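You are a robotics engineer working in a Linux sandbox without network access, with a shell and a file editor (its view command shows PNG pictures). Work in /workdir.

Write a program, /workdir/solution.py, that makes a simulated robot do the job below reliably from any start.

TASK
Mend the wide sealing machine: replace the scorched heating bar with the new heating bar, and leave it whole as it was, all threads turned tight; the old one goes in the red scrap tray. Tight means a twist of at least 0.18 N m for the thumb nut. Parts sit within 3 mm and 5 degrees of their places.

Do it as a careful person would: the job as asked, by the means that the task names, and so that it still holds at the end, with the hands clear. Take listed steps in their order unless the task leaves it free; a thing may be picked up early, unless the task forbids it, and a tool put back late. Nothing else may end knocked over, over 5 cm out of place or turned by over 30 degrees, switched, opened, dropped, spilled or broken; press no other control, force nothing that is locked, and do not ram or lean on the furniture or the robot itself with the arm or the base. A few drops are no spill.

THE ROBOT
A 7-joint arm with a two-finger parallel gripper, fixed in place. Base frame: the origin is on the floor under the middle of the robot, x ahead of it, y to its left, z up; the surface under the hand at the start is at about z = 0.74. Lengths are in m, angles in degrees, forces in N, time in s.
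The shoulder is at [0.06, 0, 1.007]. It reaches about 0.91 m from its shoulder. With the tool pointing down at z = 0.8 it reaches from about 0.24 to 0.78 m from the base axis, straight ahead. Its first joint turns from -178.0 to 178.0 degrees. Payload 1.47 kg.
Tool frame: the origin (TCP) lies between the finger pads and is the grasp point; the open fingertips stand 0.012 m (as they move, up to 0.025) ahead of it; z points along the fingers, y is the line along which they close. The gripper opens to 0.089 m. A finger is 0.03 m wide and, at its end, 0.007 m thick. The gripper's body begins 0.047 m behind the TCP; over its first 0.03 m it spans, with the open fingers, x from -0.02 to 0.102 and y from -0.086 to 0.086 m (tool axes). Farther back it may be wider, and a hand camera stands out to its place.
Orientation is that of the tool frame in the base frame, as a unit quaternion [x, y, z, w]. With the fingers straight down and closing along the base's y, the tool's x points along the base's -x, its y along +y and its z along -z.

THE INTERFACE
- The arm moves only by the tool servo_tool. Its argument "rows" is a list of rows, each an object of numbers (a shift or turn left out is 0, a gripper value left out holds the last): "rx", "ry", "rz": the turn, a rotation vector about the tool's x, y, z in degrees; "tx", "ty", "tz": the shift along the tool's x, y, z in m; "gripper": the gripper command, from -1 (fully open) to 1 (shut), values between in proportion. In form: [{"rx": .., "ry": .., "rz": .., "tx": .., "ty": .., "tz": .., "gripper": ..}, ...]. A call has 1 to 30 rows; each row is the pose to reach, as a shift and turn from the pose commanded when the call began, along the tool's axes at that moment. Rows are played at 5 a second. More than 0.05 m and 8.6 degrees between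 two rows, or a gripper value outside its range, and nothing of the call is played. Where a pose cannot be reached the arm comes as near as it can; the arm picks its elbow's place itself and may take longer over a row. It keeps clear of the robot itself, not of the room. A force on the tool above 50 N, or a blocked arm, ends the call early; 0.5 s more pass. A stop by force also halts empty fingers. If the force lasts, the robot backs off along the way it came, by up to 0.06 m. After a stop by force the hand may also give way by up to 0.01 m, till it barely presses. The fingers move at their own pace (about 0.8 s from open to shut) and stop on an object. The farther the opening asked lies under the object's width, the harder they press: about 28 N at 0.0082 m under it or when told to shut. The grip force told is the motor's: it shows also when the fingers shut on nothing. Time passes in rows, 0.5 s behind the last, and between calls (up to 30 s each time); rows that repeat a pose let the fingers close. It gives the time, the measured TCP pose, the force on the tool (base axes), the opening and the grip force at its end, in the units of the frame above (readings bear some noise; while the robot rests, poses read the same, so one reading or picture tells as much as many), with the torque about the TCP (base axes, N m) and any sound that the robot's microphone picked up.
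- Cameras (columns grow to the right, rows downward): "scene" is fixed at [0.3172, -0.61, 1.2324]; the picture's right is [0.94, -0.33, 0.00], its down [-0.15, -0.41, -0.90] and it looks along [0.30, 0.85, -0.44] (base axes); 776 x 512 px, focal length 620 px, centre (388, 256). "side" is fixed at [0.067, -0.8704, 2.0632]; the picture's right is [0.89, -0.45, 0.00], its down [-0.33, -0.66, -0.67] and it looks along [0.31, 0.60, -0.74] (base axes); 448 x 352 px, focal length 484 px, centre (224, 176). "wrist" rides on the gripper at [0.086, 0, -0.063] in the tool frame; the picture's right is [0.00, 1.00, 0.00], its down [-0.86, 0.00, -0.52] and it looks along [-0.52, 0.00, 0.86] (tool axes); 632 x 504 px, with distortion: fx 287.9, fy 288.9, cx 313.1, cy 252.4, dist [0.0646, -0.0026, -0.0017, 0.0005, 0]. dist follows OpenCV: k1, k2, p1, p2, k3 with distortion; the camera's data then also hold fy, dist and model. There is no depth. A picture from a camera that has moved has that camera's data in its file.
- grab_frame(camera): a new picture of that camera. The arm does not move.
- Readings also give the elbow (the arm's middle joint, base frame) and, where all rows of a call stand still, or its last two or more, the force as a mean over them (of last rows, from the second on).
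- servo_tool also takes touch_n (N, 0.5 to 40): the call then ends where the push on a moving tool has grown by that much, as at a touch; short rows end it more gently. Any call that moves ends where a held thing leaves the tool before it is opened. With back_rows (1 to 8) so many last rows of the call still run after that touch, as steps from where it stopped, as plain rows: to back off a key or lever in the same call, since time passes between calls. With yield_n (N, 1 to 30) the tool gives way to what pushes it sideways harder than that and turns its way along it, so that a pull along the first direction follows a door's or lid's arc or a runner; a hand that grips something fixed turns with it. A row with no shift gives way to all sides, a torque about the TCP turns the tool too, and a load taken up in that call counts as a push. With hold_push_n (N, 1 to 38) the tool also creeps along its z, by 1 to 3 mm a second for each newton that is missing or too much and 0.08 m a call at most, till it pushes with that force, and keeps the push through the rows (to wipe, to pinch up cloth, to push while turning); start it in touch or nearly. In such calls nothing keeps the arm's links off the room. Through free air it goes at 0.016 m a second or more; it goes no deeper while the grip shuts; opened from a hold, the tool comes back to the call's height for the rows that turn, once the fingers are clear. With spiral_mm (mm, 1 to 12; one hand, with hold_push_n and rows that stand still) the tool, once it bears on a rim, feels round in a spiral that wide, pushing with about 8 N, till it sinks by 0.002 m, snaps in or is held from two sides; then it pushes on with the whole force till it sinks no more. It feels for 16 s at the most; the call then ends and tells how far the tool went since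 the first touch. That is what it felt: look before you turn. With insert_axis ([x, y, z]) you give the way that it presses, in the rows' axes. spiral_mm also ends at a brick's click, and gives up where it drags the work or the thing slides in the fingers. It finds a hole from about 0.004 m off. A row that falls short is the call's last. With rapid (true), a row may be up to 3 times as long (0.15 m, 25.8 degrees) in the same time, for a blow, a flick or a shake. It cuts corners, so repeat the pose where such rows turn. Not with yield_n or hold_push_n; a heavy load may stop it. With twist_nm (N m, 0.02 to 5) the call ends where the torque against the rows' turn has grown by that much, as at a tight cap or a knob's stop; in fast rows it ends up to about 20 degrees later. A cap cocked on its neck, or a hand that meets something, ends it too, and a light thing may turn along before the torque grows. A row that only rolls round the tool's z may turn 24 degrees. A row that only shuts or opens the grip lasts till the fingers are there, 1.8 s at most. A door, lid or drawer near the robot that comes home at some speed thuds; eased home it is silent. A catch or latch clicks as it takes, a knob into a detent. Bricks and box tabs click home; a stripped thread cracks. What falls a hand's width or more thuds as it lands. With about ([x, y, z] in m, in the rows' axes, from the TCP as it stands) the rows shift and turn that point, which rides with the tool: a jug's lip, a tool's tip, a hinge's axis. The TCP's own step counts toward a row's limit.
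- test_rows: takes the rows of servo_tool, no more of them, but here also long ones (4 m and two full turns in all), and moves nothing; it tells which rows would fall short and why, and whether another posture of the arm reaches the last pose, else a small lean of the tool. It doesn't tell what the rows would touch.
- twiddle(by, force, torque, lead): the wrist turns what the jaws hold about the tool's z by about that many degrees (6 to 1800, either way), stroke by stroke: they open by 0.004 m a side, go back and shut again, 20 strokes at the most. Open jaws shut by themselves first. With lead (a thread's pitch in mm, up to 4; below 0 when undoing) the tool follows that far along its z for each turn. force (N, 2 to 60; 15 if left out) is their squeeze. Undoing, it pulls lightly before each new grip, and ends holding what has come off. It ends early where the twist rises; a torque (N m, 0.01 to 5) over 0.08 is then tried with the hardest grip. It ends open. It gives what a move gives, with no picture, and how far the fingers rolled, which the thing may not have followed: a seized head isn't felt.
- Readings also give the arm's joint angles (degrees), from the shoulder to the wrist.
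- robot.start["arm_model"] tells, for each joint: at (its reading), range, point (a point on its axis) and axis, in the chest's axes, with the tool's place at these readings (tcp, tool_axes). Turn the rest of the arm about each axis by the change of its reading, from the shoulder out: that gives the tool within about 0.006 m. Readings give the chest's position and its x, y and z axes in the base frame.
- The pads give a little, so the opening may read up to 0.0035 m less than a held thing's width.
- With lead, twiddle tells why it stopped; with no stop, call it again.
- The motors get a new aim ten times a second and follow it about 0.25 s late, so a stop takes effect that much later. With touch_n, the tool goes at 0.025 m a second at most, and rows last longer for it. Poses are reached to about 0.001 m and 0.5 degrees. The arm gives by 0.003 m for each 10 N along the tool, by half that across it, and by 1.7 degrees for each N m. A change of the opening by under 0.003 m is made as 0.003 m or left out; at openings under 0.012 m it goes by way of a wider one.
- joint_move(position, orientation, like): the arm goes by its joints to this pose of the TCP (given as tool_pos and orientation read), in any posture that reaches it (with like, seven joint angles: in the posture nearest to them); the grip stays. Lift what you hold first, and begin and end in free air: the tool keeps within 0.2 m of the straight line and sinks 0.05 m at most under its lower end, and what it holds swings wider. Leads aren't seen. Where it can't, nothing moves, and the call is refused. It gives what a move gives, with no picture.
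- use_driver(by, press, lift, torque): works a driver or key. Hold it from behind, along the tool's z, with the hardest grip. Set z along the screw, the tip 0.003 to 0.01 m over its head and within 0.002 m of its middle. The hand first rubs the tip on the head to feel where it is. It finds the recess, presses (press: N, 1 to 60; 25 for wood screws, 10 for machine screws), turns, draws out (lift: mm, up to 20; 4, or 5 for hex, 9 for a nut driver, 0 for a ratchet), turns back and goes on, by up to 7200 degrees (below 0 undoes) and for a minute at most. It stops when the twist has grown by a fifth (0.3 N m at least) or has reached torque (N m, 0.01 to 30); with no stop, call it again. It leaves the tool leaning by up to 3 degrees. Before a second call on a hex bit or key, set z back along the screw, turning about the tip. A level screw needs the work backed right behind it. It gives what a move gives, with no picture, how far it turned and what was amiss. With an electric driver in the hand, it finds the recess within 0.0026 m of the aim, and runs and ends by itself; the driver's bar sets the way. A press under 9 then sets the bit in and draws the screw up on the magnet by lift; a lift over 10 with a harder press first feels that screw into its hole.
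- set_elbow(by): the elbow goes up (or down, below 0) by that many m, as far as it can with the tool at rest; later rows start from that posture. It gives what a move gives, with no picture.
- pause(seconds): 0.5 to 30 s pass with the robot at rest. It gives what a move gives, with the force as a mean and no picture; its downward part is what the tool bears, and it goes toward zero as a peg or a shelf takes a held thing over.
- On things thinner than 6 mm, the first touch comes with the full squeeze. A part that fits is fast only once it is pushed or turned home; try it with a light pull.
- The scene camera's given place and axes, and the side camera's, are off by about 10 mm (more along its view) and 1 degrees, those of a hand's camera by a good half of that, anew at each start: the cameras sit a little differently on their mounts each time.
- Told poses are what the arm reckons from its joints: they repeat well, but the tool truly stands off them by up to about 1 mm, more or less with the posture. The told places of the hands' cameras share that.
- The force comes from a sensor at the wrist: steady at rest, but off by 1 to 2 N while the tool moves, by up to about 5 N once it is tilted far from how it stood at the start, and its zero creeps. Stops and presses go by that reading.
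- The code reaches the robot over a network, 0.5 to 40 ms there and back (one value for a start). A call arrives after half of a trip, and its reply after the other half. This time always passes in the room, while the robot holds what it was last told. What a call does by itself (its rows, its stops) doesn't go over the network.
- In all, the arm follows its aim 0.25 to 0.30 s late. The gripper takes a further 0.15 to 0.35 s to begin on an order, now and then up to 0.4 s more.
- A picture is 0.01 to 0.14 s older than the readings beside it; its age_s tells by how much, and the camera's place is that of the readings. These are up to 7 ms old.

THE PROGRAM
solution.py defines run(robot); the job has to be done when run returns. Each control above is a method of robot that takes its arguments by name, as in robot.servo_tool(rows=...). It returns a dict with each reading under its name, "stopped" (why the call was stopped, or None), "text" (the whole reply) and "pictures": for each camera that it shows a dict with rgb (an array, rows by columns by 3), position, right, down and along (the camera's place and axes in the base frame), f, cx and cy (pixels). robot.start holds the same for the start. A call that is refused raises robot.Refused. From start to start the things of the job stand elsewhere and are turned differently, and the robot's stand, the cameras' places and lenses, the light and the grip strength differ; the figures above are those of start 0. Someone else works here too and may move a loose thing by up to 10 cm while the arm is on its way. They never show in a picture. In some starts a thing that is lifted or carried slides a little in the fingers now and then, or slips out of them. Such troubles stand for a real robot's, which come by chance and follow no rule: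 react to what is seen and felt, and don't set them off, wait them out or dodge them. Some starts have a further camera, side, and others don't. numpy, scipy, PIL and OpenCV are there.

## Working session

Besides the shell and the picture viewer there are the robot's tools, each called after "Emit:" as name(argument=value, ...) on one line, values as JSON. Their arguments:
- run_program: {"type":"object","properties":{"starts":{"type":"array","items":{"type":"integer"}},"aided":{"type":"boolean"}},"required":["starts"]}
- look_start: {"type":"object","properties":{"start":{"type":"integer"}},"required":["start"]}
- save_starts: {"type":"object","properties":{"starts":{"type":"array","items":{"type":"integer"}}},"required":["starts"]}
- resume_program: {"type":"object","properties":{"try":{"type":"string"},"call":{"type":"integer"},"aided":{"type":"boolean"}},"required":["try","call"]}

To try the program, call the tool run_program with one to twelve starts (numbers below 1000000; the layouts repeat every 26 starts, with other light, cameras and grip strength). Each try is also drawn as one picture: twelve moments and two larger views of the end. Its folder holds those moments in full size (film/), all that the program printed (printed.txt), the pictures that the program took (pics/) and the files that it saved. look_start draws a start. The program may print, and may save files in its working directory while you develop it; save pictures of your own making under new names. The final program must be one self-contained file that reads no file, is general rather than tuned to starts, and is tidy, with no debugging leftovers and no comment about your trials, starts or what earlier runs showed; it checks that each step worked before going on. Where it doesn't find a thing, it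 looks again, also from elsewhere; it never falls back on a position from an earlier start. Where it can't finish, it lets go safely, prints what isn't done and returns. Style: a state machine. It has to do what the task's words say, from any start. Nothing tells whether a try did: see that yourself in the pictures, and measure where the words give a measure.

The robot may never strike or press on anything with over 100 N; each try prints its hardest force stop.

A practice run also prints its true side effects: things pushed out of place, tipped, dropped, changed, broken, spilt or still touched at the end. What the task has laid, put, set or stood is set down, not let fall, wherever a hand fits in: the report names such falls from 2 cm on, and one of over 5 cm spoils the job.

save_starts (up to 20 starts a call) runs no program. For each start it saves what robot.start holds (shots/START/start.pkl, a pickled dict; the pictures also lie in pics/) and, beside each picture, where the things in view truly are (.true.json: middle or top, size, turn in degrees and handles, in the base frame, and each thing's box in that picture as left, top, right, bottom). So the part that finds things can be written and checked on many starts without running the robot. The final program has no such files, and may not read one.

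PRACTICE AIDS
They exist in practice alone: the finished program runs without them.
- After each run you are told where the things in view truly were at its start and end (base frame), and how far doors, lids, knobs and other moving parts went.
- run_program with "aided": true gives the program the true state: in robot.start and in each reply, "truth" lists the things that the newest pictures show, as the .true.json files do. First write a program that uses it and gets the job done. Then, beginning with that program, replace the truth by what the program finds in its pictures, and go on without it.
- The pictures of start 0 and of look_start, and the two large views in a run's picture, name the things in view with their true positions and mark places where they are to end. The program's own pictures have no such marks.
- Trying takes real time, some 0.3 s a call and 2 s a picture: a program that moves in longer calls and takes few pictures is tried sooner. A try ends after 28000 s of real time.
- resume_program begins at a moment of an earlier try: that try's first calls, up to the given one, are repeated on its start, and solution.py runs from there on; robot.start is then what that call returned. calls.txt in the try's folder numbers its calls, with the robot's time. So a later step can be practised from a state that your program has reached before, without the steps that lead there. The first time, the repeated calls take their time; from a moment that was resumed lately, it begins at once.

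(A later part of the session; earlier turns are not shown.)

```bash
cd /workdir && ls && wc -l src/* src_v1/* && cat src/a_base.py
```

```text
__pycache__
cal0.py
col.py
d1.py
d2.py
dump.py
e1.py
e2.py
e3.py
e4.py
e5.py
e6.py
explib.py
fb.py
lg.py
lib.py
mk.sh
mont.py
mv.py
pics
runs
shots
solution.py
src
src_v1
start0
t1.py
t2.py
v
vis0.py
   266 src/a_base.py
   411 src/b_vision.py
   272 src/c_job.py
    48 src/z_dev.py
   243 src_v1/a_base.py
   353 src_v1/b_vision.py
   510 src_v1/c_job.py
    48 src_v1/z_dev.py
  2151 total
"""Replace the scorched heating bar of the wide sealing machine.

A state machine: find the machine, calibrate the hand camera on its thumb nuts, undo and park the nuts,
lay the old bar in the scrap tray, set the new bar on the studs, run the nuts down tight, inspect.
A thing that has been moved or has slipped is looked for and taken again; a fallen nut is stood upright.
Lengths are in m, angles in degrees, forces in N, all in the base frame unless said otherwise.
"""
from dataclasses import dataclass, field, replace
from itertools import product

import cv2
import numpy as np
from scipy.ndimage import gaussian_filter1d
from scipy.optimize import least_squares
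from scipy.spatial.transform import Rotation

UP = np.array([0.0, 0.0, 1.0])
TABLE_GUESS = 0.74

# The parts.
BAR_LENGTH, BAR_WIDTH, BAR_HEIGHT = 0.260, 0.024, 0.012
HOLE_OFFSET, HOLE_RADIUS, SLEEVE_OFFSET = 0.118, 0.0037, 0.100
SLEEVE_THICKNESS, BEVEL = 0.0003, 0.00015
NUT_RADIUS, NUT_HEIGHT, BORE_RADIUS = 0.0135, 0.020, 0.0032
COLLAR_RADIUS, COLLAR_HEIGHT, PITCH = 0.008, 0.006, 0.001
TRAY_LENGTH, TRAY_WIDTH, TRAY_RIM, TRAY_FLOOR = 0.300, 0.100, 0.028, 0.004

# The machine: heights over the table, and its outline from the middle of the heating bar.
DECK, SEAT, STUD_TIP, NUT_TOP, PRESS_TOP = 0.050, 0.055, 0.079, 0.087, 0.190
FRONT, PRESS_FRONT, REAR, HALF_WIDTH = -0.030, 0.090, 0.120, 0.145

# The robot.
SHOULDER = np.array([0.06, 0.0, 1.007])
ARM_LENGTH, WRIST_STEP, HAND_LENGTH, WRIST_LIMIT = 0.638, 0.076, 0.247, 172.0
FULL_OPENING, FINGERTIP, FINGER_WIDTH = 0.089, 0.025, 0.030
CAMERA = np.array([0.0862, 0.0, -0.063])
HAND_CORNERS = np.array([[0.11, 0.0, -0.06]] + [[x, y, -0.06] for x in (-0.04, 0.04) for y in (-0.08, 0.08)])

# The way of working.
NUT_GRIP = 0.0095            # TCP over the top of a held nut
BAR_GRIP = 0.0155            # TCP over the top of a held bar
BAR_OFFSET = 0.035           # grip this far from the bar's middle: one hole is then under the camera
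NUT_OPENING, BAR_OPENING = 0.037, 0.033
CARRY = STUD_TIP + 0.012     # the underside of a carried thing over the table
TIGHT, TIGHT_ENOUGH = 0.32, 0.23    # N m: the twist aimed at, and the least taken if the pads slip sooner


class Failed(Exception):
    """A step can't be finished."""


def unit(vector):
    return vector / np.linalg.norm(vector)


def level(angle):
    """The level unit vector with this heading."""
    return np.array([np.cos(np.radians(angle)), np.sin(np.radians(angle)), 0.0])


def heading(vector):
    return np.degrees(np.arctan2(vector[1], vector[0]))


def wrap(angle):
    return (angle + 180.0) % 360.0 - 180.0


def gap(a, b):
    """The level distance between two points."""
    return float(np.linalg.norm((np.asarray(a) - b)[:2]))


def turn_matrix(vector):
    return Rotation.from_rotvec(vector, degrees=True).as_matrix()


def turn_vector(matrix):
    return Rotation.from_matrix(matrix).as_rotvec(degrees=True)


def wrist_angle(position, yaw):
    """Roughly the last joint's angle with the fingers down at this place and yaw."""
    return 180.0 + heading(position - SHOULDER) - yaw


def wrist_yaws(position, yaw, margin=0.0):
    """The unwrapped values of a yaw that the last joint allows at this place."""
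    return [y for y in yaw % 360.0 + np.array([-360.0, 0.0, 360.0]) if abs(wrist_angle(position, y)) < WRIST_LIMIT - margin]


def within_reach(position):
    """The nearest place at the same height that the arm reaches with the fingers down."""
    reach = WRIST_STEP + np.sqrt(ARM_LENGTH ** 2 - (position[2] + HAND_LENGTH - SHOULDER[2]) ** 2)
    outward = level(heading(position - SHOULDER))
    distance = gap(position, SHOULDER)
    return position + outward * (np.clip(distance, 0.24, reach) - distance)


# ---------------------------------------------------------------------------------------------- the arm

@dataclass(frozen=True)
class Pose:
    """A tool pose: fingers down, leant (a rotation vector), then turned by yaw (unwrapped; at 0 the camera is towards the robot)."""
    position: np.ndarray
    yaw: float
    lean: np.ndarray = field(default_factory=lambda: np.zeros(3))

    @classmethod
    def from_axes(cls, position, axes, near_yaw):
        normal = np.cross(-UP, axes[:, 2])
        sine = np.linalg.norm(normal)
        lean = normal / max(sine, 1e-12) * np.degrees(np.arctan2(sine, -axes[2, 2]))
        yaw = heading(-(turn_matrix(-lean) @ axes)[:, 0])
        return cls(np.array(position, float), near_yaw + wrap(yaw - near_yaw), turn_matrix(-UP * yaw) @ lean)

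    @classmethod
    def tipped(cls, position, yaw, tip):
        """A pose leant about the fingers' closing line; a tip above 0 raises the camera."""
        return cls(position, yaw, np.array([0.0, tip, 0.0]))

    @property
    def axes(self):
        return turn_matrix(UP * self.yaw) @ turn_matrix(self.lean) @ np.diag([-1.0, 1.0, -1.0])

    @property
    def overreach(self):
        """How far the pose lies beyond the arm's reach; below 0 if within it."""
        fingers = self.axes[:, 2]
        wrist = self.position - HAND_LENGTH * fingers - SHOULDER
        return np.linalg.norm(wrist - WRIST_STEP * unit(wrist - (wrist @ fingers) * fingers)) - ARM_LENGTH

    def reachable(self):
        """The pose, with the fingers leant outwards as far as it takes to reach it."""
        pose = self
        for _ in range(12):
            if pose.overreach > 0:
                pose = pose.turned(2.0 * level(heading(self.position - SHOULDER) - 90), self.position)
        return pose

    def shifted(self, shift):
        return replace(self, position=self.position + shift)

    def at_height(self, z):
        return self.shifted(UP * (z - self.position[2]))

    def turned(self, rotation, about):
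        """The pose after a turn (rotation vector) about a point."""
        matrix = turn_matrix(rotation)
        return Pose.from_axes(about + matrix @ (self.position - about), matrix @ self.axes, self.yaw + rotation[2])

    def towards(self, other, share):
        return Pose(self.position + share * (other.position - self.position),
                    self.yaw + share * (other.yaw - self.yaw), self.lean + share * (other.lean - self.lean))


class Arm:
    """Moves in base-frame poses, and keeps track of the pose that the robot was last told."""

    def __init__(self, robot):
        self.robot = robot
        self.reply = robot.start
        self.offset, self.pictures = np.zeros(3), 0
        self.aim = self.pose
        self.holding = False

    def picture(self):
        """A picture of the hand camera. Its told place also trims the constant offset of the tool's readings."""
        picture = self.robot.grab_frame(camera="wrist")["pictures"]["wrist"]
        self.pictures += 1
        change = (picture["position"] - self.pose.axes @ CAMERA - self.pose.position) / self.pictures
        self.offset = self.offset + change
        self.aim = self.aim.shifted(change)
        return picture

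    @property
    def pose(self):
        position = self.reply["tool_pos"] + self.offset
        near_yaw = wrist_angle(position, self.reply["joint angles"][6])
        return Pose.from_axes(position, Rotation.from_quat(self.reply["orientation"]).as_matrix(), near_yaw)

    @property
    def twist(self):
        """The torque on the tool about the vertical; above 0 while it tightens a nut."""
        return self.reply["ft_torque"][2]

    @property
    def opening(self):
        return self.reply["grip_width"]

    def play(self, steps, **options):
        """Plays (pose, opening or None) steps as the rows of one call; returns why it stopped, or None."""
        axes = self.aim.axes
        rows = []
        for pose, opening in steps:
            values = np.r_[axes.T @ (pose.position - self.aim.position), turn_vector(axes.T @ pose.axes)]
            rows.append(dict(zip(("tx", "ty", "tz", "rx", "ry", "rz"), np.round(values, 6).tolist())))
            if opening is not None:
                rows[-1]["gripper"] = float(np.clip(1.0 - 2.0 * opening / FULL_OPENING, -1.0, 1.0))
        self.reply = self.robot.servo_tool(rows=rows, **options)
        stopped = self.reply["stopped"]
        self.aim = steps[-1][0]
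        if stopped or "hold_push_n" in options or np.linalg.norm(self.aim.position - self.pose.position) > 0.015:
            self.aim = self.pose
        if self.holding and (self.opening < 0.008 or "left the tool" in (stopped or "")):
            self.holding = False
            raise Failed("the held thing has left the fingers")
        return stopped

    def glide(self, goal, step=0.04, opening=None, rest=1, **options):
        """A straight move, in as many calls as it takes; returns why it stopped, or None."""
        start = self.aim
        turn = abs(goal.yaw - start.yaw) + np.linalg.norm(goal.lean - start.lean)
        count = int(max(1, np.ceil(np.linalg.norm(goal.position - start.position) / step), np.ceil(turn / 8.0)))
        steps = [(start.towards(goal, (i + 1) / count), opening) for i in range(count)] + [(goal, opening)] * rest
        for first in range(0, len(steps), 30):
            stopped = self.play(steps[first:first + 30], **options)
            if stopped:
                return stopped
        return None

    def go(self, goal, step=0.04, opening=None):
        """A move through free air that has to arrive."""
        for _ in range(2):
            stopped = self.glide(goal, step, opening)
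            if np.linalg.norm(self.pose.position - goal.position) < 0.004 and abs(self.pose.yaw - goal.yaw) < 3:
                self.aim = self.aim.towards(self.pose, 0.3)
                return
            if stopped and "force" in stopped:
                break
        raise Failed(f"the arm didn't get to {np.round(goal.position, 3)} ({stopped})")

    def travel(self, goal, height, step=0.04, opening=None):
        """Up to a height, across, and down to the goal."""
        height = max(height, goal.position[2])
        if self.aim.position[2] < height - 0.003:
            self.go(replace(self.aim, position=within_reach(self.aim.at_height(height).position)), step)
        self.go(replace(goal, position=within_reach(goal.at_height(height).position)), step, opening)
        if height > goal.position[2] + 0.001:
            self.go(goal, step)

    def feel_to(self, goal, force, slack=0.0015):
        """A slow move that ends at a touch; tells whether the goal was reached."""
        for _ in range(3):
            before = self.pose.position
            stopped = self.glide(goal, step=0.004, touch_n=force)
            if not stopped or np.linalg.norm(self.pose.position - goal.position) < slack:
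                return True
            if np.linalg.norm(self.pose.position - before) < 0.001:
                break
        return False

    def grips(self, width):
        return abs(self.opening - width) < 0.0035

    def take(self, width):
        """Shuts the fingers on a loose thing of this width."""
        self.play([(self.aim, 0.0), (self.aim, None)])
        if not self.grips(width):
            raise Failed("the fingers missed what they were to take")
        self.holding = True

    def release(self, opening):
        self.holding = False
        self.play([(self.aim, opening), (self.aim, None)])
```

```bash
cd /workdir && cat src/b_vision.py
```

```text
# ---------------------------------------------------------------------------------------------- pictures

class View:
    """A picture with its camera; mount is the camera's shift and turn from its told place, in its own axes."""

    def __init__(self, picture, mount, table_colour=None):
        self.rgb = np.asarray(picture["rgb"], np.float32)
        self.focal = np.array([picture["f"], picture.get("fy", picture["f"])], float)
        self.centre = np.array([picture["cx"], picture["cy"]], float)
        self.distortion = np.array(picture.get("dist", np.zeros(5)), float)
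        self.told_position = np.array(picture["position"], float)
        self.told_axes = Rotation.from_matrix(np.c_[picture["right"], picture["down"], picture["along"]]).as_matrix()
        self.table_colour = self.commonest_green() if table_colour is None else table_colour
        self.remount(mount)

    def remount(self, mount):
        self.position = self.told_position + self.told_axes @ mount[:3]
        self.axes = self.told_axes @ turn_matrix(mount[3:])
        return self

    def commonest_green(self):
        pixels = cv2.resize(self.rgb, None, fx=0.125, fy=0.125, interpolation=cv2.INTER_AREA).reshape(-1, 3) + 1.0
        bright = pixels[pixels[:, 1] > 0.65 * np.percentile(pixels[:, 1], 90)]
        greenness = np.log(bright[:, 1] ** 2 / bright[:, 0] / bright[:, 2])
        return np.median(bright[greenness > np.percentile(greenness, 85) - 0.06], axis=0)

    def project(self, points):
        local = (points - self.position) @ self.axes
        x, y = np.moveaxis(local[..., :2] / np.maximum(local[..., 2:], 1e-3), -1, 0)
        k1, k2, p1, p2, k3 = self.distortion
        r2 = np.minimum(x * x + y * y, 3.0)
        gain = 1 + r2 * (k1 + r2 * (k2 + r2 * k3))
        bent = np.stack([x * gain + 2 * p1 * x * y + p2 * (r2 + 2 * x * x),
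                         y * gain + p1 * (r2 + 2 * y * y) + 2 * p2 * x * y], axis=-1)
        return bent * self.focal + self.centre

    def covers(self, pixels, margin=0):
        return ((pixels >= margin) & (pixels <= np.array(self.rgb.shape[1::-1]) - 1 - margin)).all(axis=-1)

    def sample(self, points):
        """The colours at a grid of points, and which of them are in the picture."""
        pixels = self.project(points).astype(np.float32)
        return cv2.remap(self.rgb, pixels, None, cv2.INTER_LINEAR), self.covers(pixels)


class Patch:
    """A view redrawn to scale on a plane, with its colours told against the table's."""

    def __init__(self, view, centre, half, grain, axes=np.eye(3), blur=0.001):
        columns, rows = (np.arange(-round(h / grain), round(h / grain) + 1) * grain for h in np.broadcast_to(half, 2))
        self.grain = grain
        self.points = centre + columns[None, :, None] * axes[:, 0] + rows[:, None, None] * axes[:, 1]
        self.rgb, self.seen = view.sample(self.points)
        logs = np.log((cv2.GaussianBlur(self.rgb, (0, 0), blur / grain) + 1.0) / view.table_colour)
        self.light = logs[..., 1]
        self.red = logs[..., 0] - logs[..., 1]
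        self.blue = logs[..., 2] - logs[..., 1]

    def shows(self, material):
        light, red, blue = self.light, self.red, self.blue
        tests = {
            "table": lambda: (light > -0.6) & (abs(red) < 0.075) & (abs(blue + 0.02) < 0.08),
            "nut": lambda: (light < -0.42) & (light > -1.7) & (abs(red - 0.08) < 0.1) & (blue > -0.03),
            "brass": lambda: (red > 0.12) & (red < 0.5) & (blue < -0.5),
            "gold": lambda: (light > -0.6) & (red > 0.18) & (red < 0.48) & (blue < -0.16),
            "scorched": lambda: (light < -0.45) & (red > 0.15) & (red < 0.6),
            "silver": lambda: (light > -0.5) & (abs(red - 0.12) < 0.07) & (abs(blue - 0.08) < 0.09),
            "cream": lambda: (light > -0.35) & (abs(red - 0.15) < 0.06) & (abs(blue - 0.02) < 0.06),
            "red": lambda: (red > 0.62) & (light > -1.6),
        }
        return (tests[material]() & self.seen).astype(np.float32)

    def ring_mean(self, image, inner, outer):
        """The mean of an image over a ring round each point."""
        span = np.arange(-int(outer / self.grain), int(outer / self.grain) + 1) * self.grain
        radius = np.hypot(*np.meshgrid(span, span))
        kernel = ((radius >= inner) & (radius <= outer)).astype(np.float32)
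        return cv2.filter2D(image.astype(np.float32), -1, kernel / kernel.sum(), borderType=cv2.BORDER_CONSTANT)

    def peaks(self, score, least, apart, most):
        """The points of the highest scores, best first."""
        score, found = score.copy(), []
        while len(found) < most and score.max() > least:
            found.append(self.points[np.unravel_index(score.argmax(), score.shape)])
            score[np.linalg.norm(self.points - found[-1], axis=-1) < apart] = -np.inf
        return found


def hole_shade(rgb):
    """Brightness in which a hole is dark, also where a brass stud shows in it."""
    return np.maximum(rgb[..., 2] - 1.5 * np.maximum(rgb[..., 0] - 1.45 * rgb[..., 2], 0.0), 0.0)


def find_hole(view, near, search, radius, face, axes=np.eye(3)):
    """The middle of a hole in a face of the given material, looked for in the plane through a point."""
    patch = Patch(view, near, search + 3 * radius, 0.0004, axes, blur=0.0006)
    shade = hole_shade(patch.rgb)
    rim = patch.ring_mean(shade, 1.4 * radius, 2.6 * radius)
    depth = 1.0 - patch.ring_mean(shade, 0.0, 0.9 * radius) / (rim + 1.0)
    score = depth * (patch.ring_mean(patch.shows(face), 1.6 * radius, 2.6 * radius) > 0.7)
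    score[(np.linalg.norm(patch.points - near, axis=-1) > search) | (patch.ring_mean(patch.seen, 0, 1.3 * radius) < 0.999)] = 0
    found = patch.peaks(score, 0.25, radius, 1)
    if not found:
        return None
    centre = found[0]
    for _ in range(3):
        patch = Patch(view, centre, 2 * radius, 0.0002, axes)
        shade, distance = hole_shade(patch.rgb), np.linalg.norm(patch.points - centre, axis=-1)
        bright = np.median(shade[patch.seen & (distance > 1.4 * radius) & (distance < 2 * radius)])
        dark = np.percentile(shade[distance < 0.8 * radius], 75)
        weight = np.clip(((bright - shade) / max(bright - dark, 1.0) - 0.3) / 0.4, 0, 1) * (distance < 1.5 * radius) * patch.seen
        if not 0.55 < np.sqrt(weight.sum() / np.pi) * patch.grain / radius < 1.35:
            return None
        centre = np.tensordot(weight, patch.points, 2) / weight.sum()
    return centre


def dark_knobs(view, centre, half):
    """Places in a level plane where something of a nut's size and colours stands alone."""
    patch = Patch(view, centre, half, 0.0015, blur=0.0015)
    dark = patch.shows("nut") + patch.shows("brass")
    score = patch.ring_mean(dark, 0.0, 0.011) - 1.5 * patch.ring_mean(dark, 0.024, 0.032)
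    return patch.peaks(score, 0.45, 0.025, 12)


@dataclass(frozen=True)
class Nut:
    """A loose nut: its middle, its axis from the brass collar to the top, and the height of what it lies on."""
    centre: np.ndarray
    axis: np.ndarray
    support: float

    @property
    def upright(self):
        return self.axis[2] > 0.5

    @property
    def on_side(self):
        return abs(self.axis[2]) < 0.5

    def stencils(self, eye, grain):
        """The shapes of its knob and of its collar, seen from a point, on the level plane through its middle."""
        first = unit(np.cross(self.axis, [0.6, 0.0, 0.8]))
        circle = np.array([x * first + y * np.cross(self.axis, first) for x, y, _ in map(level, range(0, 360, 15))])
        joint, half = COLLAR_HEIGHT - NUT_HEIGHT / 2, round(0.027 / grain)
        parts = [(1, NUT_RADIUS, NUT_HEIGHT / 2), (2, COLLAR_RADIUS, -NUT_HEIGHT / 2)]
        image = np.zeros((2 * half + 1, 2 * half + 1), np.uint8)
        for label, radius, end in parts if (eye - self.centre) @ self.axis < joint else parts[::-1]:
            rays = np.vstack([self.centre + (radius - grain / 2) * circle + h * self.axis for h in (joint, end)]) - eye
            flat = (eye + rays * (self.centre[2] - eye[2]) / rays[:, 2:] - self.centre)[:, :2] / grain + half
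            cv2.fillConvexPoly(image, cv2.convexHull(np.round(16 * flat).astype(np.int32)), label, shift=4)
        return (image == 1).astype(np.float32), (image == 2).astype(np.float32)


def fit_nut(view, near, support, search):
    """The nut lying at this height, near the line of sight to a point, that fits the picture best, and its score."""
    best, best_score = None, 0.0
    for rise, axes in ((NUT_HEIGHT / 2, [UP, -UP]), (NUT_RADIUS, map(level, range(0, 360, 10)))):
        centre = view.position + (near - view.position) * (support + rise - view.position[2]) / (near[2] - view.position[2])
        patch = Patch(view, centre, search + 0.025, 0.0005, blur=0.0006)
        dark, brass = patch.shows("nut"), 2.0 * patch.shows("brass")
        close = np.linalg.norm(patch.points - centre, axis=-1) < search
        for axis in axes:
            knob, collar = Nut(centre, axis, support).stencils(view.position, patch.grain)
            window = cv2.dilate(knob + collar, cv2.getStructuringElement(cv2.MORPH_ELLIPSE, (17, 17)))
            agreed = cv2.filter2D(dark, -1, knob) + cv2.filter2D(brass, -1, collar)
            score = close * 2 * agreed / (knob.sum() + 2.0 * collar.sum() + cv2.filter2D(dark + brass, -1, window))
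            if score.max() > best_score:
                best, best_score = Nut(patch.points[np.unravel_index(score.argmax(), score.shape)], axis, support), score.max()
    return best, best_score


@dataclass(frozen=True)
class Machine:
    """The machine, told by the tops of its two nuts; seen from its front, the first is the right one."""
    tops: np.ndarray

    @property
    def table(self):
        return self.tops[:, 2].mean() - NUT_TOP

    @property
    def along(self):
        return level(heading(self.tops[1] - self.tops[0]))

    @property
    def back(self):
        return np.cross(self.along, UP)

    @property
    def yaw(self):
        return heading(self.back)

    def point(self, back, along, height):
        """A point from its distances behind and along the heating bar's middle and over the table."""
        return self.tops.mean(axis=0) + back * self.back + along * self.along + (height - NUT_TOP) * UP

    def local(self, point):
        offset = point - self.point(0, 0, 0)
        return np.array([offset @ self.back, offset @ self.along, offset[2]])

    def covers(self, point, margin=0.0):
        """Whether a point lies over the machine's body."""
        back, along, _ = self.local(point)
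        return FRONT - margin < back < REAR + margin and abs(along) < HALF_WIDTH + margin

    def stud(self, index, height):
        return np.r_[self.tops[index, :2], self.table + height]


def find_machine(view):
    """Two nuts with the scorched bar between them and the cream deck behind."""
    knobs = dark_knobs(view, np.r_[view.position[:2] + 0.3 * view.axes[:2, 2], TABLE_GUESS + NUT_TOP], 0.42)
    best, best_score = None, 0.35
    for first in knobs:
        for second in knobs:
            if abs(gap(first, second) - 2 * HOLE_OFFSET) > 0.025:
                continue
            machine = Machine(np.array([first, second]))
            axes = np.c_[machine.along, machine.back, UP]
            bar = Patch(view, machine.point(0, 0, SEAT + BAR_HEIGHT), (0.085, 0.008), 0.002, axes)
            deck = Patch(view, machine.point(0.055, 0, DECK), (0.11, 0.02), 0.002, axes)
            score = bar.shows("scorched").mean() * deck.shows("cream").mean()
            if score > best_score:
                best, best_score = machine, score
    return best


def adjust(sightings, mount, tops):
    """The camera's mount and the nuts' tops that best explain the (view, nut, pixel) sightings."""
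    def misfit(values):
        points = values[6:].reshape(2, 3)
        pixels = [view.remount(values[:6]).project(points[nut]) - pixel for view, nut, pixel in sightings]
        span = points[1] - points[0]
        return np.r_[np.concatenate(pixels) / 0.4, values[:3] / 0.006, values[3:6] / 0.7,
                     (np.linalg.norm(span) - 2 * HOLE_OFFSET) / 0.0005, span[2] / 0.0005,
                     (points[:, 2].mean() - TABLE_GUESS - NUT_TOP) / 0.01]

    values = np.r_[mount, tops.ravel()]
    for loss, softness in (("soft_l1", 1.0), ("cauchy", 2.5)):
        values = least_squares(misfit, values, loss=loss, f_scale=softness, x_scale=[0.001] * 3 + [0.1] * 3 + [0.001] * 6).x
    errors = np.linalg.norm(misfit(values)[:2 * len(sightings)].reshape(-1, 2), axis=1) * 0.4
    return values[:6], values[6:].reshape(2, 3), errors


@dataclass(frozen=True)
class Bar:
    """A bar, told by the middle of its top face and its axes: along, across, out of that face."""
    centre: np.ndarray
    axes: np.ndarray

    @classmethod
    def lying(cls, centre, direction, normal=UP):
        along = unit(direction)
        across = unit(np.cross(normal, along))
        return cls(centre, np.c_[along, across, np.cross(along, across)])

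    def point(self, along, across=0.0, out=0.0):
        return self.centre + self.axes @ np.array([along, across, out])

    def at_height(self, z):
        return Bar(np.r_[self.centre[:2], z], self.axes)

    def reversed(self):
        return Bar(self.centre, self.axes * [-1.0, -1.0, 1.0])

    def carried(self, before, after):
        """The bar after the tool that holds it has gone from one pose to another."""
        matrix = after.axes @ before.axes.T
        return Bar(after.position + matrix @ (self.centre - before.position), matrix @ self.axes)

    def distance(self, other):
        """How far apart two bars lie, at the worse of their holes."""
        return max(np.linalg.norm(self.point(s) - other.point(s)) for s in (-HOLE_OFFSET, HOLE_OFFSET))


def bar_score(patch, sleeve, angle):
    """How well a bar, turned by this angle in the patch, fits at each of its points."""
    band, silver = patch.shows(sleeve), patch.shows("silver")
    span = np.arange(-round(0.135 / patch.grain), round(0.135 / patch.grain) + 1) * patch.grain
    x, y = np.meshgrid(span, span[abs(span) < 0.135 * abs(level(angle)[1]) + 0.03])
    dx, dy, _ = level(angle)
    along, across = abs(x * dx + y * dy), abs(y * dx - x * dy)
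    middle = (along < SLEEVE_OFFSET) & (across < BAR_WIDTH / 2)
    ends = (along < BAR_LENGTH / 2) & (across < BAR_WIDTH / 2) & ~middle
    flanks = (along < SLEEVE_OFFSET) & (across < BAR_WIDTH) & ~middle
    weights = ((band, 1.0 * middle - flanks - ends), (silver, 1.0 * ends - middle))
    return sum(cv2.filter2D(image, -1, (weight / (middle | ends).sum()).astype(np.float32), borderType=cv2.BORDER_CONSTANT)
               for image, weight in weights)


def bar_outline():
    """Points on the edges of a bar's top face in its own axes, and the ways across these edges, from the plain side."""
    marks = []
    for side in (-1, 1):
        for along in np.arange(-0.126, 0.127, 0.004):
            proud = SLEEVE_THICKNESS * (abs(along) < SLEEVE_OFFSET)
            marks.append((along, side * (BAR_WIDTH / 2 + (proud or -BEVEL)), proud, 0, side))
        for across in (-0.009, -0.007, -0.005, 0.005, 0.007, 0.009):
            marks.append((side * SLEEVE_OFFSET, across, SLEEVE_THICKNESS, -side, 0))
            marks.append((side * (BAR_LENGTH / 2 - BEVEL), across, 0, side, 0))
        for x, y, _ in map(level, range(0, 360, 20)):
            marks.append((side * HOLE_OFFSET + HOLE_RADIUS * x, HOLE_RADIUS * y, 0, -x, -y))
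    marks = np.array(marks)
    return marks[:, :3], np.c_[marks[:, 3:], np.zeros(len(marks))]


def find_edges(view, points, ways, normal, search):
    """Near each point, the first clear edge met along its way: its pixel (NaN if none), and the way in the picture."""
    pixels = view.project(points)
    lengthwise = view.project(points + 0.001 * np.cross(normal, ways)) - pixels
    lengthwise /= np.linalg.norm(lengthwise, axis=1, keepdims=True)
    crosswise = lengthwise[:, ::-1] * [1, -1]
    scale = ((view.project(points + 0.001 * ways) - pixels) * crosswise).sum(axis=1, keepdims=True) / 0.001
    crosswise *= np.sign(scale)
    steps = np.arange(-24, 24.1, 0.25)
    lines = pixels[:, None] + steps[:, None] * crosswise[:, None]
    profiles = np.mean([cv2.remap(view.rgb, (lines + k * lengthwise[:, None]).astype(np.float32), None, cv2.INTER_LINEAR,
                                  borderMode=cv2.BORDER_REPLICATE) for k in range(-2, 3)], axis=0)
    slope = 4 * np.linalg.norm(gaussian_filter1d(profiles, 3.0, axis=1, order=1), axis=2)
    crest = (slope > np.roll(slope, 1, axis=1)) & (slope >= np.roll(slope, -1, axis=1))
    slope *= abs(steps) <= np.maximum(abs(scale) * search, 1.5)
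    crest &= slope > np.maximum(5.0, 0.3 * slope.max(axis=1, keepdims=True))
    found = pixels + steps[crest.argmax(axis=1), None] * crosswise
    found[~(crest.any(axis=1) & view.covers(pixels, 3))] = np.nan
    return found, crosswise


def match_colours(view, guess, sleeve, search):
    """The bar, in the plane of a guess and near it, whose sleeve and bare ends agree best with the picture."""
    patch = Patch(view, guess.centre, (BAR_LENGTH / 2 + search, BAR_WIDTH + search), 0.001, guess.axes)
    scores = {angle: bar_score(patch, sleeve, angle) for angle in np.arange(-6, 6.1, 1.5)}
    angle = max(scores, key=lambda a: scores[a].max())
    return Bar(patch.points[np.unravel_index(scores[angle].argmax(), patch.seen.shape)], guess.axes @ turn_matrix(UP * angle))


def match_outline(view, bar):
    """A bar's pose refined on the edges in the picture, and the share of its visible outline that then fits."""
    marks, ways = bar_outline()

    def pixels(trial):
        return view.project(trial.centre + marks @ trial.axes.T)

    def moved(values):
        return Bar(bar.centre + values[:3], bar.axes @ turn_matrix([0.0, values[3], values[4]]))

    def misfit(values):
        misses = ((pixels(moved(values)) - found) * crosswise).sum(axis=1)
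        return np.r_[np.nan_to_num(misses, nan=10.0), values[:3] / 0.02, values[3:] / 10.0]

    for search, softness in ((0.005, 1.5), (0.0035, 0.8), (0.002, 0.4), (0.001, 0.4)):
        found, crosswise = find_edges(view, bar.centre + marks @ bar.axes.T, ways @ bar.axes.T, bar.axes[:, 2], search)
        fit = least_squares(misfit, np.zeros(5), loss="cauchy", f_scale=softness, x_scale=[0.001] * 3 + [0.3] * 2, ftol=1e-6)
        bar = moved(fit.x)
    good, visible, long = abs(fit.fun[:-5]) < 0.8, view.covers(pixels(bar), 3), abs(ways[:, 0]) < 0.1
    return bar, min(good[long].sum() / max(visible[long].sum(), 70), good[~long].sum() / max(visible[~long].sum(), 10))


def fit_bar(view, guess, sleeve, search=0.02, pivot=None):
    """The pose of a bar near a guess, which may also have tipped about a pivot; or None."""
    pivot = guess.centre if pivot is None else pivot
    best, best_share = None, 0.5
    for tip in (0, -4, 4, -9, 9, -15, 15, -22, 22):
        matrix = turn_matrix(guess.axes[:, 1] * tip)
        bar = Bar(pivot + matrix @ (guess.centre - pivot), matrix @ guess.axes)
        for _ in range(2):
            bar, share = match_outline(view, match_colours(view, bar, sleeve, search))
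            if share > best_share:
                best, best_share = bar, share
            if share > 0.75:
                return bar
        if best_share > 0.6:
            break
    return best


def find_bars(view, centre, half, sleeve):
    """Bars with a sleeve of the given material that may lie near a level plane, the likeliest first."""
    patch = Patch(view, centre, half, 0.003, blur=0.002)
    angles = np.arange(0, 180, 3)
    scores = np.array([bar_score(patch, sleeve, angle) for angle in angles])
    middles = patch.peaks(scores.max(axis=0), 0.22, 0.05, 4)
    return [Bar.lying(middle, level(angles[scores[:, (patch.points == middle).all(axis=-1)].argmax()])) for middle in middles]


def find_tray(view, centre, half, least=0.3):
    """The middle of the red tray's rim and the direction of its length, if at least that share of it shows; or None."""
    patch = Patch(view, centre, half, 0.003, blur=0.0015)
    red = cv2.morphologyEx(patch.shows("red"), cv2.MORPH_OPEN, np.ones((3, 3), np.uint8))
    table = patch.shows("table")
    x, y = np.meshgrid(*[np.arange(-58, 59) * patch.grain] * 2)

    def total(image, region):
        area = TRAY_LENGTH * TRAY_WIDTH / patch.grain ** 2
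        return cv2.filter2D(image, -1, region.astype(np.float32) / area, borderType=cv2.BORDER_CONSTANT)

    def match(angle):
        dx, dy, _ = level(angle)
        beyond = np.maximum(abs(x * dx + y * dy) - TRAY_LENGTH / 2, abs(y * dx - x * dy) - TRAY_WIDTH / 2)
        inside, around = beyond < 0, (beyond > 0) & (beyond < 0.015)
        score = total(red - 2 * table, inside) + total(0.5 * table - red, around)
        place = np.unravel_index(score.argmax(), score.shape)
        return score[place], angle, place, inside, around

    coarse = max((match(angle) for angle in range(0, 180, 6)), key=lambda m: m[0])[1]
    _, angle, place, inside, around = max((match(coarse + d) for d in range(-4, 5)), key=lambda m: m[0])
    if total(red, inside)[place] < least or total(table, inside)[place] > 0.06 or total(red, around)[place] > 0.1:
        return None
    return patch.points[place], level(angle)
```

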